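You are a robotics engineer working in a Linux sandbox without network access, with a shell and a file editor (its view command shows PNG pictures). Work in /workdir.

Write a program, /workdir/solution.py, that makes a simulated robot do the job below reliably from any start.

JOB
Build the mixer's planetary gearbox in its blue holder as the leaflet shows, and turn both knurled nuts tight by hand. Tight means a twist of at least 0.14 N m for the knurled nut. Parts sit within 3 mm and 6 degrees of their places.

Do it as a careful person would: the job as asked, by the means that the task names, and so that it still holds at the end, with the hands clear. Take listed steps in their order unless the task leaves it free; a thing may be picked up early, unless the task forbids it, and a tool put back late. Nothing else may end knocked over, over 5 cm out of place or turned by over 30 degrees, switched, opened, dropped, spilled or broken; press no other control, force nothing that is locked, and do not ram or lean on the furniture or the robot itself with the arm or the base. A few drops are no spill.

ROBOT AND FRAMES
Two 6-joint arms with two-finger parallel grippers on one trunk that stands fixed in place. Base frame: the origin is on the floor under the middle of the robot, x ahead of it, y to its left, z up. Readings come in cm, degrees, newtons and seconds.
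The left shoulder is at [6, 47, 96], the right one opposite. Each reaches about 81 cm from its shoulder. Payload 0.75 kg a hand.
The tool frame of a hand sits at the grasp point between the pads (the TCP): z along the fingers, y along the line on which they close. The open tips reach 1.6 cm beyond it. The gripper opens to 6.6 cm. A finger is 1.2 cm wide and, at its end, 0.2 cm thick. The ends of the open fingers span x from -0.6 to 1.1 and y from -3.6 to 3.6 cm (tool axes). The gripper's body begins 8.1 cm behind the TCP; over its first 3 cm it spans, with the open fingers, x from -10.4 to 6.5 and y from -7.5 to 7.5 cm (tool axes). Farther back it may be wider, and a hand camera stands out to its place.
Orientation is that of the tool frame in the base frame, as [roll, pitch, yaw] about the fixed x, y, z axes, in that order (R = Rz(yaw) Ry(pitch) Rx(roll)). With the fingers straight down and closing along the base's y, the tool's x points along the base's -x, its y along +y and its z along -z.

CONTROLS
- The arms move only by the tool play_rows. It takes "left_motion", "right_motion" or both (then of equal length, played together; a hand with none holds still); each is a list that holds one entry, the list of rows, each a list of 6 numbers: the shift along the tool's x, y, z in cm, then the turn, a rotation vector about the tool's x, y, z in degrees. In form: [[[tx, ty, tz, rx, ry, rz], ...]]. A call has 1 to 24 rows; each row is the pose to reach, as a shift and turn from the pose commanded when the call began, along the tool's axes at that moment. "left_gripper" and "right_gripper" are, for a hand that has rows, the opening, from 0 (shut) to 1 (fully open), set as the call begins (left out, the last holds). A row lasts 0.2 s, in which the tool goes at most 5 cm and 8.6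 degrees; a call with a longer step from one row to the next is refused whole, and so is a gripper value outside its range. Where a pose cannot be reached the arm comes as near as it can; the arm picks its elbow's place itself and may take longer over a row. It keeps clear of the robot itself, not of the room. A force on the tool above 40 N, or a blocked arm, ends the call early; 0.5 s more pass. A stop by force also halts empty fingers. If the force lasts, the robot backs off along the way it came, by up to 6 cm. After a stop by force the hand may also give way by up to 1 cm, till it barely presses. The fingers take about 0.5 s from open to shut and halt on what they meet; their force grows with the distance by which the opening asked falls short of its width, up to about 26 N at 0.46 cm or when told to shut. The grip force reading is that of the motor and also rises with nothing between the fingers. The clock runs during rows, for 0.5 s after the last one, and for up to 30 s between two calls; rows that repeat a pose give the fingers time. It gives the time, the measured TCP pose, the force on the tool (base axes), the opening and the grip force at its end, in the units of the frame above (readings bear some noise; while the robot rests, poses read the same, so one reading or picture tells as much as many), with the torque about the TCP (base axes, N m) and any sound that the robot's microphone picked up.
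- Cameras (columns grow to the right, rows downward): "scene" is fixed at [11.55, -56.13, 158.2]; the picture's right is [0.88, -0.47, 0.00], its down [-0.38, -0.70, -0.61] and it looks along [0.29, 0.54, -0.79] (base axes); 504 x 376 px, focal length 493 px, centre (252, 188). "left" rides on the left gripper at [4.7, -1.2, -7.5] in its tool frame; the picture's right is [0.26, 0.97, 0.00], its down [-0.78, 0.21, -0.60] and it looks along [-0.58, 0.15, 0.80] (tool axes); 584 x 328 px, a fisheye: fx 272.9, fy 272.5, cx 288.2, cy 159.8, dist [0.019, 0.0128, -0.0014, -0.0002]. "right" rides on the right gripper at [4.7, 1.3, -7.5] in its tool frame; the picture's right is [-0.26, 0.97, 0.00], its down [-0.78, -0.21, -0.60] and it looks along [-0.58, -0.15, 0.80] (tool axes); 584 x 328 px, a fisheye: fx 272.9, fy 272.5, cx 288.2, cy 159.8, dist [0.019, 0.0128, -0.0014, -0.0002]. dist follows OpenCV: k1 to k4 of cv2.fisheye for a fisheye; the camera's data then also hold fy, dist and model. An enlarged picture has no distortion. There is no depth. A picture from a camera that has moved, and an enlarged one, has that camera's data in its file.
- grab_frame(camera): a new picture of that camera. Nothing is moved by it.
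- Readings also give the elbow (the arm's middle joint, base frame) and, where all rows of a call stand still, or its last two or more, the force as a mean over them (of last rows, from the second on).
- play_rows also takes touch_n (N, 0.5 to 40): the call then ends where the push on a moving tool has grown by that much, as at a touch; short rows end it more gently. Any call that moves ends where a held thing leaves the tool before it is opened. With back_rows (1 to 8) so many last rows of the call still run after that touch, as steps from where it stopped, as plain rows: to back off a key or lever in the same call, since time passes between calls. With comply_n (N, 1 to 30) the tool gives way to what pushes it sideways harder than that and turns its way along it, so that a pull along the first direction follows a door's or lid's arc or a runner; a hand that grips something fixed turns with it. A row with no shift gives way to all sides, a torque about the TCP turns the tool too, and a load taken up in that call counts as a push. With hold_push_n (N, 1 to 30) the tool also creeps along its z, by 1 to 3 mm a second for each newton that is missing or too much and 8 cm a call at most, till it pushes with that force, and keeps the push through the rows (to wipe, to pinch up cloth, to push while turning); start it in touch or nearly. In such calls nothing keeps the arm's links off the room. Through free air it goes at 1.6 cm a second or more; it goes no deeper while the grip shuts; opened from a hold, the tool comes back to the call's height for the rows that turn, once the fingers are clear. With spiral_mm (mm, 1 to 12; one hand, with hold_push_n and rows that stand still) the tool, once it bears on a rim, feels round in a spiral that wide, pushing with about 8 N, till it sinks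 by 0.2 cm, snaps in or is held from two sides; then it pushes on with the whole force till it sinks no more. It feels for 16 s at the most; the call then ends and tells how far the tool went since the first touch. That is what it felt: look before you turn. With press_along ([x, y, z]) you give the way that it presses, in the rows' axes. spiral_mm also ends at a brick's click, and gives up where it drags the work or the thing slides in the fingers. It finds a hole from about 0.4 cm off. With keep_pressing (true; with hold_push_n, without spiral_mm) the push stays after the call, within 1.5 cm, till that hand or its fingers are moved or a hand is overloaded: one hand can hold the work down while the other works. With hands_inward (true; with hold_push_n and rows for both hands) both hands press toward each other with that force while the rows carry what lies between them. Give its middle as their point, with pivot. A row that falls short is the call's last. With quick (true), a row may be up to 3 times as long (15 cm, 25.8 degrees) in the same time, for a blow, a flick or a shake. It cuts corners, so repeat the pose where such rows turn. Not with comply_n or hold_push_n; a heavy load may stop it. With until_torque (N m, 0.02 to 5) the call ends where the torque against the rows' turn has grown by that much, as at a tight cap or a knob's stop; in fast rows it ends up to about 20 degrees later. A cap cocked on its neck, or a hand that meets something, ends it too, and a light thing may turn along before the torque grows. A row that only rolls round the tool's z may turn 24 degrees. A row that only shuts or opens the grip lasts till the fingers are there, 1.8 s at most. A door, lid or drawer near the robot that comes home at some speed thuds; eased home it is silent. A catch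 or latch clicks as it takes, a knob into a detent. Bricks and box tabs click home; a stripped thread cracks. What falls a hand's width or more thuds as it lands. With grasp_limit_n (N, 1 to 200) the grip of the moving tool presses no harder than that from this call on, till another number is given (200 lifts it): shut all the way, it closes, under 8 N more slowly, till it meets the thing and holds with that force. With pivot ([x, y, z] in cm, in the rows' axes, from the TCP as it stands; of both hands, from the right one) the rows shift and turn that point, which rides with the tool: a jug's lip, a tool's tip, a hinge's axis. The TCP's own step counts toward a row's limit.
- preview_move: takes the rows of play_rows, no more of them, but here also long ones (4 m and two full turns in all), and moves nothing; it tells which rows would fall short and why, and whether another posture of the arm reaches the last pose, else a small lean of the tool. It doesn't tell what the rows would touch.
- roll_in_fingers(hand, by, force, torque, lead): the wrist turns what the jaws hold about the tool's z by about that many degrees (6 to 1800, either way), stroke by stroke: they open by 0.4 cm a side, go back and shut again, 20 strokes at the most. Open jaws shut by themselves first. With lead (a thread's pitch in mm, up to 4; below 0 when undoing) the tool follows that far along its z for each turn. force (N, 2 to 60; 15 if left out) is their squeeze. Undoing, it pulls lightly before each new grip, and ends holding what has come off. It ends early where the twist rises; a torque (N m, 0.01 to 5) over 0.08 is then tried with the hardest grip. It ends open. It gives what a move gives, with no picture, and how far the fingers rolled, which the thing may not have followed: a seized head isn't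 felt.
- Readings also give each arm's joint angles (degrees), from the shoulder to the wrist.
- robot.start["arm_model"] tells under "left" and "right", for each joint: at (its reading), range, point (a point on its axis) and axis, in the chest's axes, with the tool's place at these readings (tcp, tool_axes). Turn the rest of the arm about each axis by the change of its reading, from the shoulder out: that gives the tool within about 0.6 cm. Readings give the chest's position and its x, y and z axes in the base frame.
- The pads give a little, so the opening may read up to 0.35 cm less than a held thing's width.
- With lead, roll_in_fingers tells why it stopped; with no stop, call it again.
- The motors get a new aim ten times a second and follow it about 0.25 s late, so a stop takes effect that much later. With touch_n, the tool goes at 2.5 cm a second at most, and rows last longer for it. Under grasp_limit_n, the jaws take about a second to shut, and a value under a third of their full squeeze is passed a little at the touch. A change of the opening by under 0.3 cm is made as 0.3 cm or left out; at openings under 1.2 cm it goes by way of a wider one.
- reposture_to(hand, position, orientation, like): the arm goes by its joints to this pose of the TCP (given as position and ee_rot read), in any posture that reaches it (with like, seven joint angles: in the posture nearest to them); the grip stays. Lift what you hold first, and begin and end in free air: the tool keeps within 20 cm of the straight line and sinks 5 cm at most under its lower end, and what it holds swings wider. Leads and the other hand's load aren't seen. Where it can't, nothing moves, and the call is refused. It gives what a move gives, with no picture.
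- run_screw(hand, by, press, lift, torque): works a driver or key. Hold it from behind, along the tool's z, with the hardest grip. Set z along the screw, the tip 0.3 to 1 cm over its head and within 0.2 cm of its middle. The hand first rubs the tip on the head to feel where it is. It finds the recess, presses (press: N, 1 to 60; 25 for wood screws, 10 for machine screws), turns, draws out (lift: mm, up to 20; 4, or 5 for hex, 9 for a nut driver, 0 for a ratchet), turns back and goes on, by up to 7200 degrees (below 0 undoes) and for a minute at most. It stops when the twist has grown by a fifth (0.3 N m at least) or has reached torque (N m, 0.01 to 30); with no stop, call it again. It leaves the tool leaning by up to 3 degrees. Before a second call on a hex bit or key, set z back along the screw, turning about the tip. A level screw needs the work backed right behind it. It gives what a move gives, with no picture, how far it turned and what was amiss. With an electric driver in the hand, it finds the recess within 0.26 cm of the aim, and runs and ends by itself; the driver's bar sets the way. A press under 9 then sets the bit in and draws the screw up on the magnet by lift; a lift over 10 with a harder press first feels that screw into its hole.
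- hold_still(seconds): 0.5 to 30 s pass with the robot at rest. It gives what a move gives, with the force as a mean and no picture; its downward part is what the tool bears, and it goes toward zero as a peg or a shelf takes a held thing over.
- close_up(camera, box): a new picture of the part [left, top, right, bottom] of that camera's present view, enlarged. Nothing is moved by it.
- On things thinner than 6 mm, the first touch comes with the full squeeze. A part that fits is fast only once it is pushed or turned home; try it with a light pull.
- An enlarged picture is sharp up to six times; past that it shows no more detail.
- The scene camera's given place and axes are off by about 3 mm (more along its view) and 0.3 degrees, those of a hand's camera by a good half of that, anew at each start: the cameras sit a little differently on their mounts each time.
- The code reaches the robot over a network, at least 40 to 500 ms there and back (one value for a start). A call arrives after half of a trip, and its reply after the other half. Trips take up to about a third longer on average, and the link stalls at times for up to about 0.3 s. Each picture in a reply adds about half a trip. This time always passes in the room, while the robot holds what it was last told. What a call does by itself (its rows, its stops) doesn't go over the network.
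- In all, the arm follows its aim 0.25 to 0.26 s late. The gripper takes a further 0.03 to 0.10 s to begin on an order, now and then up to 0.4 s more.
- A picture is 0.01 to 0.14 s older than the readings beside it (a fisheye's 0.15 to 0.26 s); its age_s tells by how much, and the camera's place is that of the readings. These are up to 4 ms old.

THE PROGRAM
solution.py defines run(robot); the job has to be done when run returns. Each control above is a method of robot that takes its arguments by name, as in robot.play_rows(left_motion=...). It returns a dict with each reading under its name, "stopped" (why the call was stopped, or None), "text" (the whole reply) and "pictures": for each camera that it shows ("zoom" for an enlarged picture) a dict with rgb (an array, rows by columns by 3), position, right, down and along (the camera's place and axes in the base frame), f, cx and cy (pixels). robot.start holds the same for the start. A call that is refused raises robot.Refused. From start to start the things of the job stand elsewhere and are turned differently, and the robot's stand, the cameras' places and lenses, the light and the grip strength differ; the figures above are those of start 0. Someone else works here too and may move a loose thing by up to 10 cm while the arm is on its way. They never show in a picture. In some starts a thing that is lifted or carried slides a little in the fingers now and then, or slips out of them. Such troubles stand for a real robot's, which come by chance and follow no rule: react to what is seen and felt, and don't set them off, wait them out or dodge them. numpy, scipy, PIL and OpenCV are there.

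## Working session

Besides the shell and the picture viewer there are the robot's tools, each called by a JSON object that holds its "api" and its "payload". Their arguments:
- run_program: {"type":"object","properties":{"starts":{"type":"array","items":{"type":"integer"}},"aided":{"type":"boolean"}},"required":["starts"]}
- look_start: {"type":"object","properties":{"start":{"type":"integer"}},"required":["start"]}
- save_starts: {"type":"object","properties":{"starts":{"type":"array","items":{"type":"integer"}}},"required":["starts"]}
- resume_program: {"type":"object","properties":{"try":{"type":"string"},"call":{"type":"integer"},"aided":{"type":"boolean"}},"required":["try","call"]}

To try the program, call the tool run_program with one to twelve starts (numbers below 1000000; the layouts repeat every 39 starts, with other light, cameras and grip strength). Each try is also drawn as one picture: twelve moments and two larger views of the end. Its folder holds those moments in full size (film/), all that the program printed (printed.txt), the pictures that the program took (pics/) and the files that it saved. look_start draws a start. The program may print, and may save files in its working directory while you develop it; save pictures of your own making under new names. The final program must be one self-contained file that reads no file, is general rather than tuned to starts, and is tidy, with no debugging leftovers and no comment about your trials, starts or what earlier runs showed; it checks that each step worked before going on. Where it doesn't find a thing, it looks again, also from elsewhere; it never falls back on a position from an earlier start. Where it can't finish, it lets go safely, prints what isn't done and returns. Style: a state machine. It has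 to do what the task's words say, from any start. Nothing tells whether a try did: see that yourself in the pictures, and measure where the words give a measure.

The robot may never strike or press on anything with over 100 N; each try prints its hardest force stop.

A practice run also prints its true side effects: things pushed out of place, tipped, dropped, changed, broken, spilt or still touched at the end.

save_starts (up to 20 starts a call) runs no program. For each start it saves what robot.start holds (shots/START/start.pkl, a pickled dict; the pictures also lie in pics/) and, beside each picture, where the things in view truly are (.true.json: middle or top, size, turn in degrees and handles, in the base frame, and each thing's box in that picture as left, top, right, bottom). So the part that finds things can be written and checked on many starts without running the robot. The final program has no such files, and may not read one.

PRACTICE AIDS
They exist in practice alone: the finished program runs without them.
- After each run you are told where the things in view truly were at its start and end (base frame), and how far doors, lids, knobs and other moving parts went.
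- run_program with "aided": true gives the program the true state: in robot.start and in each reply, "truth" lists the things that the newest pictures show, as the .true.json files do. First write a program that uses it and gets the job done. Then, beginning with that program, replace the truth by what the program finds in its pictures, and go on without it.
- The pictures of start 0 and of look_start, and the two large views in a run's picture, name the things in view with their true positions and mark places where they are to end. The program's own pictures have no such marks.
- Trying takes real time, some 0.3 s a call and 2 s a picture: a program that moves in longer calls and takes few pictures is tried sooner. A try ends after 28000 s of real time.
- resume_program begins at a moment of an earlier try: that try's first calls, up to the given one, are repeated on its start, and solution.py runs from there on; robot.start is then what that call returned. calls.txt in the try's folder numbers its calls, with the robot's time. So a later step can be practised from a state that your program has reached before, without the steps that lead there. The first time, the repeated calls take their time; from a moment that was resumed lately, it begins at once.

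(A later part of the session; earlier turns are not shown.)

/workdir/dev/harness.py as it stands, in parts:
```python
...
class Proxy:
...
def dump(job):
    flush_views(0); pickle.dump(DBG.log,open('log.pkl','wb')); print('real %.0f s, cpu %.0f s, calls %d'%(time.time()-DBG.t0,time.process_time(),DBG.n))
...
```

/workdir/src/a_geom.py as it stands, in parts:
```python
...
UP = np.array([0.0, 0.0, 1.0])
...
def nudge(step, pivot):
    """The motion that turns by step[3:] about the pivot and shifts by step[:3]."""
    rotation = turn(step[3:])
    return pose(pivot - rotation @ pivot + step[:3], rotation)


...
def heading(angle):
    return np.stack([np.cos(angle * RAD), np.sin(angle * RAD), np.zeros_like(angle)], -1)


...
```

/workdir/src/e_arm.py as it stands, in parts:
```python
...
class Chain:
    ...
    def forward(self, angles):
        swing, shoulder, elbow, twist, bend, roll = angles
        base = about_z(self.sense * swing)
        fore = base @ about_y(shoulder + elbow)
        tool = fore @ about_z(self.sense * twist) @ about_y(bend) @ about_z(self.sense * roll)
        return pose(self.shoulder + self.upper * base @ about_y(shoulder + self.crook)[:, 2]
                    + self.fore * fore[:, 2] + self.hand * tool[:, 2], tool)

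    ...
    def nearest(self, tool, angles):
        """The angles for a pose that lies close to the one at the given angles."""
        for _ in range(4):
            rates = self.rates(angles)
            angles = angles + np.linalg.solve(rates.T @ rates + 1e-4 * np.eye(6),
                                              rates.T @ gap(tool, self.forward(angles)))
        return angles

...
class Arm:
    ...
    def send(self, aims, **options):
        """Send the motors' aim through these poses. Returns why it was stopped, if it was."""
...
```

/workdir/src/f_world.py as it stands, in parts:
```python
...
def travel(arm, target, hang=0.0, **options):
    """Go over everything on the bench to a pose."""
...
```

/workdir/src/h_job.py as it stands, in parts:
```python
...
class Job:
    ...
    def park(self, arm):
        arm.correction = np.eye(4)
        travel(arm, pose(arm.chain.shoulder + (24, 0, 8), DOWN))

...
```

```bash
cd /workdir; cat runs/014_start1/printed.txt | head -32
```

```text
start    dq [-0.01  0.04 -0.14] lead [-0.19  0.49 -0.11] tau [-0.59 -0.88 -0.47]
jump -3  dq [-1.45 -0.07  0.4 ] lead [-1.75  0.56 -0.5 ] tau [ 0.5  -1.73 -1.87]
 zero    dq [-0.05 -0.12  0.08] lead [-1.7   0.68 -0.58] tau [ 0.42 -1.37 -1.5 ]
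 zero    dq [-0.   -0.05  0.06] lead [-1.7   0.74 -0.63] tau [ 0.62 -1.32 -1.53]
 zero    dq [-0.08  0.11 -0.11] lead [-1.62  0.63 -0.52] tau [ 0.67 -1.27 -1.52]
jump 3   dq [ 0.86  0.55 -0.31] lead [ 0.52  0.08 -0.21] tau [-1.47 -1.2  -0.31]
 zero    dq [-0.05  0.25 -0.2 ] lead [ 0.57 -0.17 -0.01] tau [-1.48 -0.63  0.28]
 zero    dq [ 0.    0.05 -0.05] lead [ 0.57 -0.22  0.05] tau [-1.72 -0.88  0.14]
 zero    dq [ 0.03 -0.03  0.05] lead [ 0.54 -0.19  0.  ] tau [-1.19 -0.76 -0.03]
jump -3  dq [-0.18 -0.91  0.46] lead [-2.29  0.72 -0.46] tau [ 1.78  0.59 -0.46]
 zero    dq [-0.06 -0.02  0.08] lead [-2.22  0.74 -0.54] tau [ 1.89  0.55 -0.54]
 zero    dq [-0.11  0.12 -0.14] lead [-2.11  0.63 -0.4 ] tau [ 1.74  0.59 -0.44]
 zero    dq [ 0.04 -0.1   0.07] lead [-2.15  0.73 -0.47] tau [ 1.82  0.46 -0.57]
jump 3   dq [ 1.42 -0.65  0.36] lead [-0.57  1.38 -0.83] tau [0.95 2.66 2.  ]
 zero    dq [ 0.06 -0.12  0.06] lead [-0.63  1.5  -0.89] tau [0.9  2.71 2.07]
 zero    dq [ 0.04 -0.07  0.03] lead [-0.67  1.57 -0.92] tau [1.31 2.93 2.09]
 zero    dq [ 0. -0.  0.] lead [-0.67  1.57 -0.92] tau [0.68 2.21 1.7 ]
jump -3  dq [-1.39 -0.01  0.03] lead [-2.27  1.58 -0.96] tau [ 0.03 -1.86 -1.72]
 zero    dq [-0.   -0.06  0.06] lead [-2.27  1.63 -1.01] tau [ 0.11 -1.9  -1.79]
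 zero    dq [-0.   -0.04  0.04] lead [-2.27  1.67 -1.05] tau [ 0.11 -1.75 -1.69]
 zero    dq [ 0.04 -0.1   0.06] lead [-2.31  1.78 -1.11] tau [ 0.18 -1.43 -1.4 ]
jump 3   dq [ 1.09  0.28 -0.25] lead [-0.4   1.49 -0.86] tau [-0.36  0.46  0.64]
 zero    dq [ 0.    0.02 -0.02] lead [-0.4   1.48 -0.84] tau [-0.33  0.39  0.55]
 zero    dq [ 0.02 -0.   -0.02] lead [-0.42  1.48 -0.82] tau [-0.21  0.67  0.76]
 zero    dq [ 0.    0.02 -0.02] lead [-0.42  1.46 -0.8 ] tau [-0.47  0.32  0.57]
ramp -3  dq [-1.61  0.74 -0.23] lead [-1.81  0.72 -0.57] tau [-0.55 -3.22 -2.72]
 zero    dq [-0.   -0.02  0.02] lead [-1.81  0.74 -0.59] tau [ 0.6  -1.83 -2.05]
 zero    dq [-0.02 -0.    0.02] lead [-1.79  0.74 -0.61] tau [ 0.1  -1.86 -1.8 ]
ramp 3   dq [ 0.94  0.77 -0.68] lead [ 0.27 -0.02  0.06] tau [-0.16  0.76  0.82]
 zero    dq [ 0.    0.02 -0.02] lead [ 0.27 -0.04  0.08] tau [-0.68  0.49  0.87]
 zero    dq [ 0.02 -0.02 -0.01] lead [ 0.25 -0.02  0.09] tau [-0.45  0.58  0.8 ]
step     dq [ 0.12  0.01 -0.  ] lead [ 0.33 -0.04  0.09] tau [-0.51  0.49  0.75]
```

```bash
cd /workdir; cat > dev/t2.py <<'E'
def run(robot):
    robot=Proxy(robot); job=Job(robot); arm=job.arms[1]; C=arm.chain
    try:
        job.park(job.arms[0])
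        q0=np.array([43.,36,55,10,76,30]); travel(arm,C.forward(q0)); out=heading(43.); side=heading(133.)
        def series(tag,n,step):
            R=[]
            for i in range(n):
                a=arm.angles; arm.send([nudge(np.array(step(i),float),arm.aim[:3,3])@arm.aim])
                R.append((C.nearest(arm.aim,arm.angles)-arm.angles)[[1,2,4]])
            print(tag); [print('  ',' '.join('%5.2f'%x for x in r)) for r in np.array(R).T]
        series('down .2',16,lambda i:[0,0,-.2,0,0,0])
        series('down .1 out .05',12,lambda i:[*(out*.05-UP*.1),0,0,0])
        series('down .2 side .1',10,lambda i:[*(side*.1-UP*.2),0,0,0])
        series('down .2 pitch .2',16,lambda i:[0,0,-.2,*(side*.2)])
        series('up/down 3',12,lambda i:[0,0,3*(-1)**i,0,0,0])
        series('down .2 yaw .5',10,lambda i:[0,0,-.2,0,0,.5])
    except Exception: traceback.print_exc()
    finally: dump(job)
E
./mk harness t2
```

```text
(no output)
```

{"api": "run_program", "payload": {"starts": [1,40,79]}}

```text
start 1: the program ran to its end; ended at 66 s after 78 calls; force stops 0; side effects: none; picture: runs/015_start1/film.png
truly, at the start (base frame, cm): gearbox housing middle [35.1, 2.9, 77.8], turned -102.0 degrees; large ball bearing middle [44.6, 24.8, 74.4], turned -134.0 degrees; output carrier middle [37.1, -40.6, 77.0], turned 153.0 degrees; black planet carrier middle [48.2, -28.5, 77.3], turned -90.0 degrees; motor pinion middle [51.2, -4.5, 75.9], turned 167.0 degrees; steel planet gear middle [29.9, -7.4, 74.6], turned -117.0 degrees; steel planet gear middle [36.7, -24.3, 74.6], turned 77.0 degrees; steel planet gear middle [39.8, -32.7, 74.6], turned -87.0 degrees; steel planet gear middle [26.6, -16.4, 74.6], turned -68.0 degrees; bronze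 planet gear middle [36.6, -7.6, 74.5], turned 61.0 degrees; bronze planet gear middle [34.7, -11.9, 74.5], turned -2.0 degrees; bronze planet gear middle [43.7, -13.8, 74.5], turned 20.0 degrees; tall black ring gear middle [32.6, 23.1, 75.0], turned -164.0 degrees; short bronze ring gear middle [40.2, 13.6, 74.7], turned -173.0 degrees; gearbox end cover middle [53.7, 24.8, 74.8], turned 125.0 degrees; small ball bearing middle [58.0, -35.4, 74.4], turned 52.0 degrees
truly, at the end (base frame, cm): gearbox housing middle [35.1, 2.9, 77.8], turned -102.0 degrees; large ball bearing middle [44.6, 24.8, 74.4], turned -134.0 degrees; output carrier middle [37.1, -40.6, 77.0], turned 153.0 degrees; black planet carrier middle [48.2, -28.5, 77.3], turned -90.0 degrees; motor pinion middle [51.2, -4.5, 75.9], turned 167.0 degrees; steel planet gear middle [29.9, -7.4, 74.6], turned -117.0 degrees; steel planet gear middle [36.7, -24.3, 74.6], turned 77.0 degrees; steel planet gear middle [39.8, -32.7, 74.6], turned -87.0 degrees; steel planet gear middle [26.6, -16.4, 74.6], turned -68.0 degrees; bronze planet gear middle [36.6, -7.6, 74.5], turned 61.0 degrees; bronze planet gear middle [34.7, -11.9, 74.5], turned -2.0 degrees; bronze planet gear middle [43.7, -13.8, 74.5], turned 20.0 degrees; tall black ring gear middle [32.6, 23.1, 75.0], turned -164.0 degrees; short bronze ring gear middle [40.2, 13.6, 74.7], turned -173.0 degrees; gearbox end cover middle [53.7, 24.8, 74.8], turned 125.0 degrees; small ball bearing middle [58.0, -35.4, 74.4], turned 52.0 degrees
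down .2
   -0.21 -0.16 -0.12 -0.10 -0.05 -0.12  0.00  0.01  0.05  0.09 -0.14  0.03  0.01 -0.12 -0.20 -0.13
    0.85  0.86  1.00  1.16  1.09  0.96  0.94  0.68  0.63  0.88  1.36  0.98  1.14  1.42  1.58  1.04
   -0.75 -0.58 -0.62 -0.81 -0.81 -0.75 -0.71 -0.54 -0.58 -0.72 -0.96 -0.78 -0.77 -0.92 -1.00 -0.80
down .1 out .05
   -0.01  0.10 -0.16 -0.22 -0.01 -0.21 -0.21 -0.16 -0.01  0.01  0.16  0.03
    0.97  0.94  0.89  0.83  0.61  0.75  0.82  0.81  0.46  0.52  0.44  0.35
   -0.81 -0.79 -0.84 -0.93 -0.79 -1.01 -1.04 -0.98 -0.65 -0.64 -0.65 -0.66
down .2 side .1
   -0.27 -0.20 -0.10 -0.11 -0.11 -0.16 -0.03  0.08 -0.05  0.01
    0.76  0.98  1.12  1.22  1.34  1.42  1.14  1.00  1.03  0.98
   -1.04 -0.91 -0.82 -0.76 -0.89 -0.89 -0.85 -0.74 -0.64 -0.67
down .2 pitch .2
    0.16 -0.05 -0.08 -0.35 -0.15 -0.12 -0.41 -0.12 -0.41 -0.15 -0.37 -0.11 -0.13 -0.10 -0.00  0.12
    0.71  0.73  0.64  0.72  0.64  0.67  0.97  0.76  1.09  0.97  0.89  0.69  0.55  0.61  0.53  0.29
   -0.33 -0.41 -0.39 -0.48 -0.41 -0.34 -0.69 -0.55 -0.77 -0.72 -0.69 -0.54 -0.55 -0.66 -0.60 -0.50
up/down 3
   -1.49  0.11 -1.48 -0.02 -1.57 -0.02 -1.60 -0.27 -1.92 -0.30 -1.91 -0.33
    0.08  0.99  0.71  1.56  0.81  0.84  0.05  1.09 -0.21  0.74  0.62  1.81
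   -0.37 -1.10 -0.79 -1.25 -0.56 -0.90 -0.00 -0.66  0.12 -0.73 -0.36 -1.42
down .2 yaw .5
   -0.25 -0.33 -0.20 -0.36 -0.46 -0.34 -0.30 -0.14 -0.31 -0.13
    1.77  1.66  1.58  1.74  1.77  1.26  1.32  1.22  1.35  1.05
   -1.14 -1.24 -0.96 -1.26 -1.31 -0.63 -0.78 -0.82 -1.05 -0.66
real 35 s, cpu 1 s, calls 78

start 40: the program ran to its end; ended at 75 s after 78 calls; force stops 0; side effects: none; picture: runs/015_start40/film.png
truly, at the start (base frame, cm): gearbox housing middle [35.1, 2.9, 77.8], turned -102.0 degrees; large ball bearing middle [44.6, 24.8, 74.4], turned -134.0 degrees; output carrier middle [37.1, -40.6, 77.0], turned 153.0 degrees; black planet carrier middle [48.2, -28.5, 77.3], turned -90.0 degrees; motor pinion middle [51.2, -4.5, 75.9], turned 167.0 degrees; steel planet gear middle [29.9, -7.4, 74.6], turned -117.0 degrees; steel planet gear middle [36.7, -24.3, 74.6], turned 77.0 degrees; steel planet gear middle [39.8, -32.7, 74.6], turned -87.0 degrees; steel planet gear middle [26.6, -16.4, 74.6], turned -68.0 degrees; bronze planet gear middle [36.6, -7.6, 74.5], turned 61.0 degrees; bronze planet gear middle [34.7, -11.9, 74.5], turned -2.0 degrees; bronze planet gear middle [43.7, -13.8, 74.5], turned 20.0 degrees; tall black ring gear middle [32.6, 23.1, 75.0], turned -164.0 degrees; short bronze ring gear middle [40.2, 13.6, 74.7], turned -173.0 degrees; gearbox end cover middle [53.7, 24.8, 74.8], turned 125.0 degrees; small ball bearing middle [58.0, -35.4, 74.4], turned 52.0 degrees
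truly, at the end (base frame, cm): gearbox housing middle [35.1, 2.9, 77.8], turned -102.0 degrees; large ball bearing middle [44.6, 24.8, 74.4], turned -134.0 degrees; output carrier middle [37.1, -40.6, 77.0], turned 153.0 degrees; black planet carrier middle [48.2, -28.5, 77.3], turned -90.0 degrees; motor pinion middle [51.2, -4.5, 75.9], turned 167.0 degrees; steel planet gear middle [29.9, -7.4, 74.6], turned -117.0 degrees; steel planet gear middle [36.7, -24.3, 74.6], turned 77.0 degrees; steel planet gear middle [39.8, -32.7, 74.6], turned -87.0 degrees; steel planet gear middle [26.6, -16.4, 74.6], turned -68.0 degrees; bronze planet gear middle [36.6, -7.6, 74.5], turned 61.0 degrees; bronze planet gear middle [34.7, -11.9, 74.5], turned -2.0 degrees; bronze planet gear middle [43.7, -13.8, 74.5], turned 20.0 degrees; tall black ring gear middle [32.6, 23.1, 75.0], turned -164.0 degrees; short bronze ring gear middle [40.2, 13.6, 74.7], turned -173.0 degrees; gearbox end cover middle [53.7, 24.8, 74.8], turned 125.0 degrees; small ball bearing middle [58.0, -35.4, 74.4], turned 52.0 degrees
down .2
    0.17  0.12  0.07  0.06  0.09  0.10 -0.06 -0.03 -0.11 -0.08 -0.02 -0.12 -0.12 -0.11 -0.12 -0.11
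    0.01  0.33  0.66  0.96  0.96  1.09  1.36  1.19  1.46  1.49  1.31  1.47  1.34  1.48  1.45  1.36
   -0.69 -0.74 -0.80 -0.73 -0.85 -0.91 -1.11 -0.96 -1.13 -1.11 -0.97 -1.02 -1.00 -1.15 -1.08 -1.02
down .1 out .05
   -0.03 -0.16 -0.17 -0.22 -0.12 -0.26 -0.22 -0.12 -0.19 -0.27 -0.15 -0.09
    1.05  0.98  0.98  0.85  0.87  0.72  0.71  0.62  0.59  0.81  0.65  0.69
   -0.80 -0.82 -0.94 -0.99 -1.10 -0.96 -0.93 -0.87 -0.76 -0.89 -0.86 -0.96
down .2 side .1
   -0.11 -0.38 -0.23 -0.16 -0.19 -0.31 -0.38 -0.34 -0.25 -0.22
    0.89  1.25  1.33  1.21  1.49  1.64  1.72  1.46  1.54  1.63
   -1.03 -1.27 -1.04 -0.88 -1.04 -1.15 -1.30 -1.09 -1.21 -1.22
down .2 pitch .2
   -0.03 -0.10  0.14 -0.07  0.18  0.15  0.33  0.12  0.31  0.08 -0.12 -0.09  0.17 -0.12  0.11  0.31
    1.30  1.07  0.87  0.85  0.61  0.50  0.18  0.00 -0.02  0.23  0.55  0.42  0.29  0.66  0.40  0.18
   -0.88 -0.60 -0.38 -0.40 -0.22 -0.10  0.07 -0.06 -0.07 -0.24 -0.38 -0.37 -0.21 -0.80 -0.66 -0.32
up/down 3
   -1.26 -0.42 -1.95 -0.73 -2.31 -0.70 -1.73 -0.15 -1.76 -0.15 -1.62 -0.00
   -0.06  1.80  1.00  2.41  1.11  1.35  0.20  1.48  0.50  0.95  0.32  0.17
    0.05 -0.96 -0.44 -1.38 -0.77 -1.11 -0.39 -1.30 -0.43 -0.87 -0.25 -0.48
down .2 yaw .5
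    0.11  0.23  0.03  0.16 -0.06  0.17  0.06 -0.15 -0.26 -0.40
    0.16  0.11  0.43  0.51  0.66  0.55  0.72  0.84  1.08  1.40
   -0.24 -0.21 -0.58 -0.73 -0.82 -0.43 -0.65 -0.76 -0.93 -1.14
real 38 s, cpu 1 s, calls 78

start 79: the program ran to its end; ended at 92 s after 78 calls; force stops 0; side effects: none; picture: runs/015_start79/film.png
truly, at the start (base frame, cm): gearbox housing middle [35.1, 2.9, 77.8], turned -102.0 degrees; large ball bearing middle [44.6, 24.8, 74.4], turned -134.0 degrees; output carrier middle [37.1, -40.6, 77.0], turned 153.0 degrees; black planet carrier middle [48.2, -28.5, 77.3], turned -90.0 degrees; motor pinion middle [51.2, -4.5, 75.9], turned 167.0 degrees; steel planet gear middle [29.9, -7.4, 74.6], turned -117.0 degrees; steel planet gear middle [36.7, -24.3, 74.6], turned 77.0 degrees; steel planet gear middle [39.8, -32.7, 74.6], turned -87.0 degrees; steel planet gear middle [26.6, -16.4, 74.6], turned -68.0 degrees; bronze planet gear middle [36.6, -7.6, 74.5], turned 61.0 degrees; bronze planet gear middle [34.7, -11.9, 74.5], turned -2.0 degrees; bronze planet gear middle [43.7, -13.8, 74.5], turned 20.0 degrees; tall black ring gear middle [32.6, 23.1, 75.0], turned -164.0 degrees; short bronze ring gear middle [40.2, 13.6, 74.7], turned -173.0 degrees; gearbox end cover middle [53.7, 24.8, 74.8], turned 125.0 degrees; small ball bearing middle [58.0, -35.4, 74.4], turned 52.0 degrees
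truly, at the end (base frame, cm): gearbox housing middle [35.1, 2.9, 77.8], turned -102.0 degrees; large ball bearing middle [44.6, 24.8, 74.4], turned -134.0 degrees; output carrier middle [37.1, -40.6, 77.0], turned 153.0 degrees; black planet carrier middle [48.2, -28.5, 77.3], turned -90.0 degrees; motor pinion middle [51.2, -4.5, 75.9], turned 167.0 degrees; steel planet gear middle [29.9, -7.4, 74.6], turned -117.0 degrees; steel planet gear middle [36.7, -24.3, 74.6], turned 77.0 degrees; steel planet gear middle [39.8, -32.7, 74.6], turned -87.0 degrees; steel planet gear middle [26.6, -16.4, 74.6], turned -68.0 degrees; bronze planet gear middle [36.6, -7.6, 74.5], turned 61.0 degrees; bronze planet gear middle [34.7, -11.9, 74.5], turned -2.0 degrees; bronze planet gear middle [43.7, -13.8, 74.5], turned 20.0 degrees; tall black ring gear middle [32.6, 23.1, 75.0], turned -164.0 degrees; short bronze ring gear middle [40.2, 13.6, 74.7], turned -173.0 degrees; gearbox end cover middle [53.7, 24.8, 74.8], turned 125.0 degrees; small ball bearing middle [58.0, -35.4, 74.4], turned 52.0 degrees
down .2
    0.01  0.02 -0.03  0.06  0.11  0.05  0.10  0.09  0.17  0.23  0.09  0.13  0.15  0.08  0.10  0.11
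    0.44  0.72  0.61  0.58  0.61  0.84  1.02  0.60  0.71  0.72  1.01  0.83  0.90  0.84  0.88  1.04
   -0.63 -0.47 -0.60 -0.51 -0.49 -0.54 -0.63 -0.49 -0.54 -0.47 -0.75 -0.61 -0.57 -0.57 -0.59 -0.67
down .1 out .05
    0.13  0.18  0.19  0.05  0.18  0.25  0.32  0.06  0.07  0.19  0.14  0.06
    0.86  0.64  0.65  0.57  0.49  0.32  0.28  0.37  0.32  0.09  0.17  0.14
   -0.52 -0.57 -0.59 -0.56 -0.62 -0.43 -0.46 -0.57 -0.62 -0.41 -0.52 -0.51
down .2 side .1
   -0.03  0.05 -0.01 -0.01 -0.02 -0.12 -0.05 -0.06 -0.06 -0.13
    0.51  0.71  0.99  0.82  0.95  1.14  1.15  1.28  0.95  1.11
   -0.71 -0.51 -0.63 -0.48 -0.60 -0.71 -0.78 -0.88 -0.57 -0.66
down .2 pitch .2
    0.16  0.08  0.06 -0.13  0.02  0.13 -0.15  0.08 -0.17  0.02 -0.19  0.00  0.20 -0.07  0.04  0.19
    0.68  0.56  0.50  0.49  0.41  0.41  0.57  0.41  0.64  0.62  0.77  0.74  0.47  0.49  0.31  0.19
   -0.27 -0.22 -0.16 -0.38 -0.38 -0.29 -0.41 -0.28 -0.50 -0.51 -0.66 -0.77 -0.28 -0.34 -0.21 -0.18
up/down 3
   -1.46 -0.01 -1.57 -0.02 -1.63  0.07 -1.60  0.02 -1.55  0.02 -1.51 -0.16
    0.36  1.33  0.56  1.05  0.47  1.02  0.13  1.13  0.17  1.00  0.35  1.47
   -0.14 -0.89 -0.25 -0.69 -0.22 -0.65 -0.02 -0.71 -0.09 -0.60 -0.15 -1.06
down .2 yaw .5
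   -0.33 -0.11 -0.27 -0.17 -0.12 -0.14 -0.21 -0.08 -0.11 -0.24
    1.38  1.30  1.32  1.29  1.43  1.41  1.42  1.35  1.31  1.31
   -0.99 -0.79 -0.81 -0.93 -0.79 -0.83 -0.96 -0.95 -0.79 -0.90
real 45 s, cpu 1 s, calls 78
```

```bash
cd /workdir; ls; cat mk; wc -l src/*.py dev/*.py; cat src/a_geom.py src/b_shape.py
```

```text
__pycache__
dev
mk
pics
runs
sheet
shots
solution.py
src
start0
tile.py
v
#!/bin/sh
cd /workdir; (for f in src/*.py; do cat $f; printf '\n\n'; done; for f in "$@"; do cat dev/$f.py; done) > solution.py; python3 -m py_compile solution.py
   97 src/a_geom.py
  138 src/b_shape.py
  198 src/c_view.py
  152 src/d_parts.py
  223 src/e_arm.py
  162 src/f_world.py
   47 src/g_see.py
  177 src/h_job.py
  154 dev/base.py
   22 dev/e1.py
   21 dev/e2.py
   23 dev/e3.py
   26 dev/e4.py
   54 dev/e5.py
   60 dev/harness.py
   40 dev/lib.py
   34 dev/off.py
   19 dev/t1.py
   19 dev/t2.py
 1666 total
import enum
import functools
import itertools
import math
from dataclasses import dataclass, field

import cv2
import numpy as np
from scipy.optimize import least_squares
from scipy.spatial import ConvexHull
from scipy.spatial.transform import Rotation

# ----------------------------------------------------------------------------------------------
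# Frames. Lengths are in cm, angles in degrees, poses are 4 x 4 matrices.
# ----------------------------------------------------------------------------------------------

RAD = np.pi / 180
UP = np.array([0.0, 0.0, 1.0])


def turn(vector):
    return cv2.Rodrigues(np.asarray(vector, float) * RAD)[0]


def turn_of(matrix):
    return Rotation.from_matrix(matrix).as_rotvec(degrees=True)


def about_y(angle):
    cos, sin = math.cos(angle * RAD), math.sin(angle * RAD)
    return np.array([[cos, 0, sin], [0, 1, 0], [-sin, 0, cos]])


def about_z(angle):
    cos, sin = math.cos(angle * RAD), math.sin(angle * RAD)
    return np.array([[cos, -sin, 0], [sin, cos, 0], [0, 0, 1]])


def pose(position=(0, 0, 0), rotation=None, yaw=0.0):
    result = np.eye(4)
    result[:3, :3] = about_z(yaw) if rotation is None else rotation
    result[:3, 3] = position
    return result


def inverse(frame):
    return pose(-frame[:3, :3].T @ frame[:3, 3], frame[:3, :3].T)


def carry(frame, points):
    return np.asarray(points, float) @ frame[:3, :3].T + frame[:3, 3]


def nudge(step, pivot):
    """The motion that turns by step[3:] about the pivot and shifts by step[:3]."""
    rotation = turn(step[3:])
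    return pose(pivot - rotation @ pivot + step[:3], rotation)


def shifted(frame, shift):
    return pose(frame[:3, 3] + shift, frame[:3, :3])


def gap(target, frame):
    """Shift and turn, in base axes, that lead from a frame to the target."""
    return np.r_[target[:3, 3] - frame[:3, 3], turn_of(target[:3, :3] @ frame[:3, :3].T)]


def between(start, end, share):
    step = gap(end, start) * share
    return pose(start[:3, 3] + step[:3], turn(step[3:]) @ start[:3, :3])


def yaw_of(frame):
    return np.arctan2(frame[1, 0] - frame[0, 1], frame[0, 0] + frame[1, 1]) / RAD


def tilt_of(frame):
    return np.arccos(np.clip(frame[2, 2], -1, 1)) / RAD


def wrap(angle, period=360.0):
    return (angle + period / 2) % period - period / 2


def heading(angle):
    return np.stack([np.cos(angle * RAD), np.sin(angle * RAD), np.zeros_like(angle)], -1)


def length(vector):
    return np.linalg.norm(vector, axis=-1)


def unit(vector):
    return vector / (length(vector)[..., None] + 1e-12)


# ----------------------------------------------------------------------------------------------
# Shapes: edges to look for, and solids that hide them or stand in the way.
# ----------------------------------------------------------------------------------------------


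class Shape:
    def __init__(self, spacing=0.12):
        self.spacing = spacing
        self.points = np.zeros((0, 3))
        self.tangents = np.zeros((0, 3))
        self.barrels = []
        self.tubes = []
        self.hulls = []
        self.corners = []

    def add(self, points, tangents):
        self.points = np.vstack([self.points, points])
        self.tangents = np.vstack([self.tangents, np.broadcast_to(tangents, np.shape(points))])
        return self

    def line(self, start, end):
        start, end = np.array(start, float), np.array(end, float)
        count = max(1, round(length(end - start) / self.spacing))
        along = (np.arange(count)[:, None] + 0.5) / count
        return self.add(start + along * (end - start), unit(end - start))

    def outline(self, corners, z):
        for start, end in zip(corners, np.roll(corners, 1, axis=0)):
            self.line([*start[:2], z], [*end[:2], z])
        return self

    def circle(self, radius, z, at=(0, 0), angles=None):
        if angles is None:
            count = max(12, round(2 * np.pi * radius / self.spacing))
            angles = (np.arange(count) + 0.5) * 360 / count
        return self.add(heading(angles) * radius + [*at, z], heading(angles + 90))

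    def barrel(self, radius, low, high, at=(0, 0)):
        """The two sides of an upright cylinder, wherever it is seen from."""
        count = max(2, round((high - low) / self.spacing))
        heights = low + (np.arange(count) + 0.5) / count * (high - low)
        self.barrels.append((np.array([*at, 0.0]), radius, heights))
        return self

    def tube(self, radius, low, high, bore=0.0, at=(0, 0)):
        self.tubes.append((*at, radius, bore, low, high))
        return self

    def drum(self, radius, low, high, bore=0.0):
        self.tube(radius, low, high, bore).barrel(radius, low, high)
        return self.circle(radius, low).circle(radius, high)

    def pin(self, radius, low, high, at=(0, 0)):
        """An upright rod with a chamfered end."""
        self.tube(radius, low, high - 0.1, at=at).barrel(radius, low, high - 0.1, at)
        return self.circle(radius - 0.09, high, at).circle(radius, high - 0.1, at)

    def teeth(self, count, tip, root, z):
        for angle in np.arange(count) * 360 / count:
            out, side = heading(angle), heading(angle + 90)
            self.add([out * tip + UP * z], side)
            for way in (-0.065, 0.065):
                self.add([out * (tip + root) / 2 + side * way + UP * z],
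                         unit(out * (tip - root) - side * way))
        return self

    def hull(self, corners):
        self.corners.append(np.asarray(corners, float))
        self.hulls.append(np.unique(ConvexHull(corners).equations.round(6), axis=0))
        return self

    def box(self, xs, ys, zs):
        return self.hull(np.array(list(itertools.product(xs, ys, zs)), float))

    def skin(self):
        """Points spread over its solids."""
        points = []
        for x, y, radius, bore, low, high in self.tubes:
            for out in np.arange(radius, bore, -0.5):
                count = int(out * 16) + 4
                rim = heading(np.arange(count) * 360 / count) * out + (x, y, 0)
                levels = np.linspace(high, low, int((high - low) / 0.4) + 2)
                points += [rim + UP * z for z in levels[:None if out == radius else 1]]
        for corners in self.corners:
            for start, end in itertools.combinations(corners, 2):
                points.append(np.linspace(start, end, int(length(end - start) / 0.5) + 2))
        return np.unique(np.vstack(points).round(3), axis=0)

    def edges(self, eye):
        """Edge points and their directions, for an eye given in the shape's frame."""
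        points, tangents = [self.points], [self.tangents]
        for centre, radius, heights in self.barrels:
            towards = eye[:2] - centre[:2]
            if length(towards) > radius + 0.5:
                middle = np.arctan2(towards[1], towards[0]) / RAD
                half = np.arccos(radius / length(towards)) / RAD
                for side in (middle - half, middle + half):
                    points.append(centre + heading(side) * radius + heights[:, None] * UP)
                    tangents.append(np.tile(UP, (len(heights), 1)))
        return np.vstack(points), np.vstack(tangents)

    def hides(self, points, eye, grow):
        """Which points, in the shape's frame, lie behind its solids grown by so much."""
        rays = eye - points
        rays[np.abs(rays) < 1e-9] = 1e-9
        hidden = np.zeros(len(points), bool)
        for x, y, radius, bore, low, high in self.tubes:
            ends = (np.array([[low - grow], [high + grow]]) - points[:, 2]) / rays[:, 2]
            first, last = np.maximum(ends.min(0), 0), np.minimum(ends.max(0), 1)
            start, slope = points[:, :2] - (x, y), rays[:, :2]
            nearest = np.clip(-(start * slope).sum(1) / (slope ** 2).sum(1), first, last)
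            least, at_first, at_last = (
                length(start + slope * t[:, None]) for t in (nearest, first, last))
            hidden |= ((first < last) & (least < radius + grow)
                       & (np.maximum(at_first, at_last) > bore - grow * (bore > 0)))
        for planes in self.hulls:
            rate = rays @ planes[:, :3].T + 1e-12
            cross = (grow - planes[:, 3] - points @ planes[:, :3].T) / rate
            first = np.where(rate < 0, cross, 0).max(1, initial=0)
            last = np.where(rate > 0, cross, 1).min(1, initial=1)
            hidden |= first < last
        return hidden

    def distance(self, points):
        """About how far points, in the shape's frame, are from its solids."""
        nearest = np.full(len(points), 99.0)
        for x, y, radius, bore, low, high in self.tubes:
            out = length(points[:, :2] - (x, y))
            across = np.maximum(out - radius, bore - out) if bore else out - radius
            upright = np.maximum(low - points[:, 2], points[:, 2] - high)
            outside = np.hypot(np.maximum(across, 0), np.maximum(upright, 0))
            nearest = np.minimum(nearest, outside + np.minimum(np.maximum(across, upright), 0))
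        for planes in self.hulls:
            nearest = np.minimum(nearest, (points @ planes[:, :3].T + planes[:, 3]).max(1))
        return nearest
```

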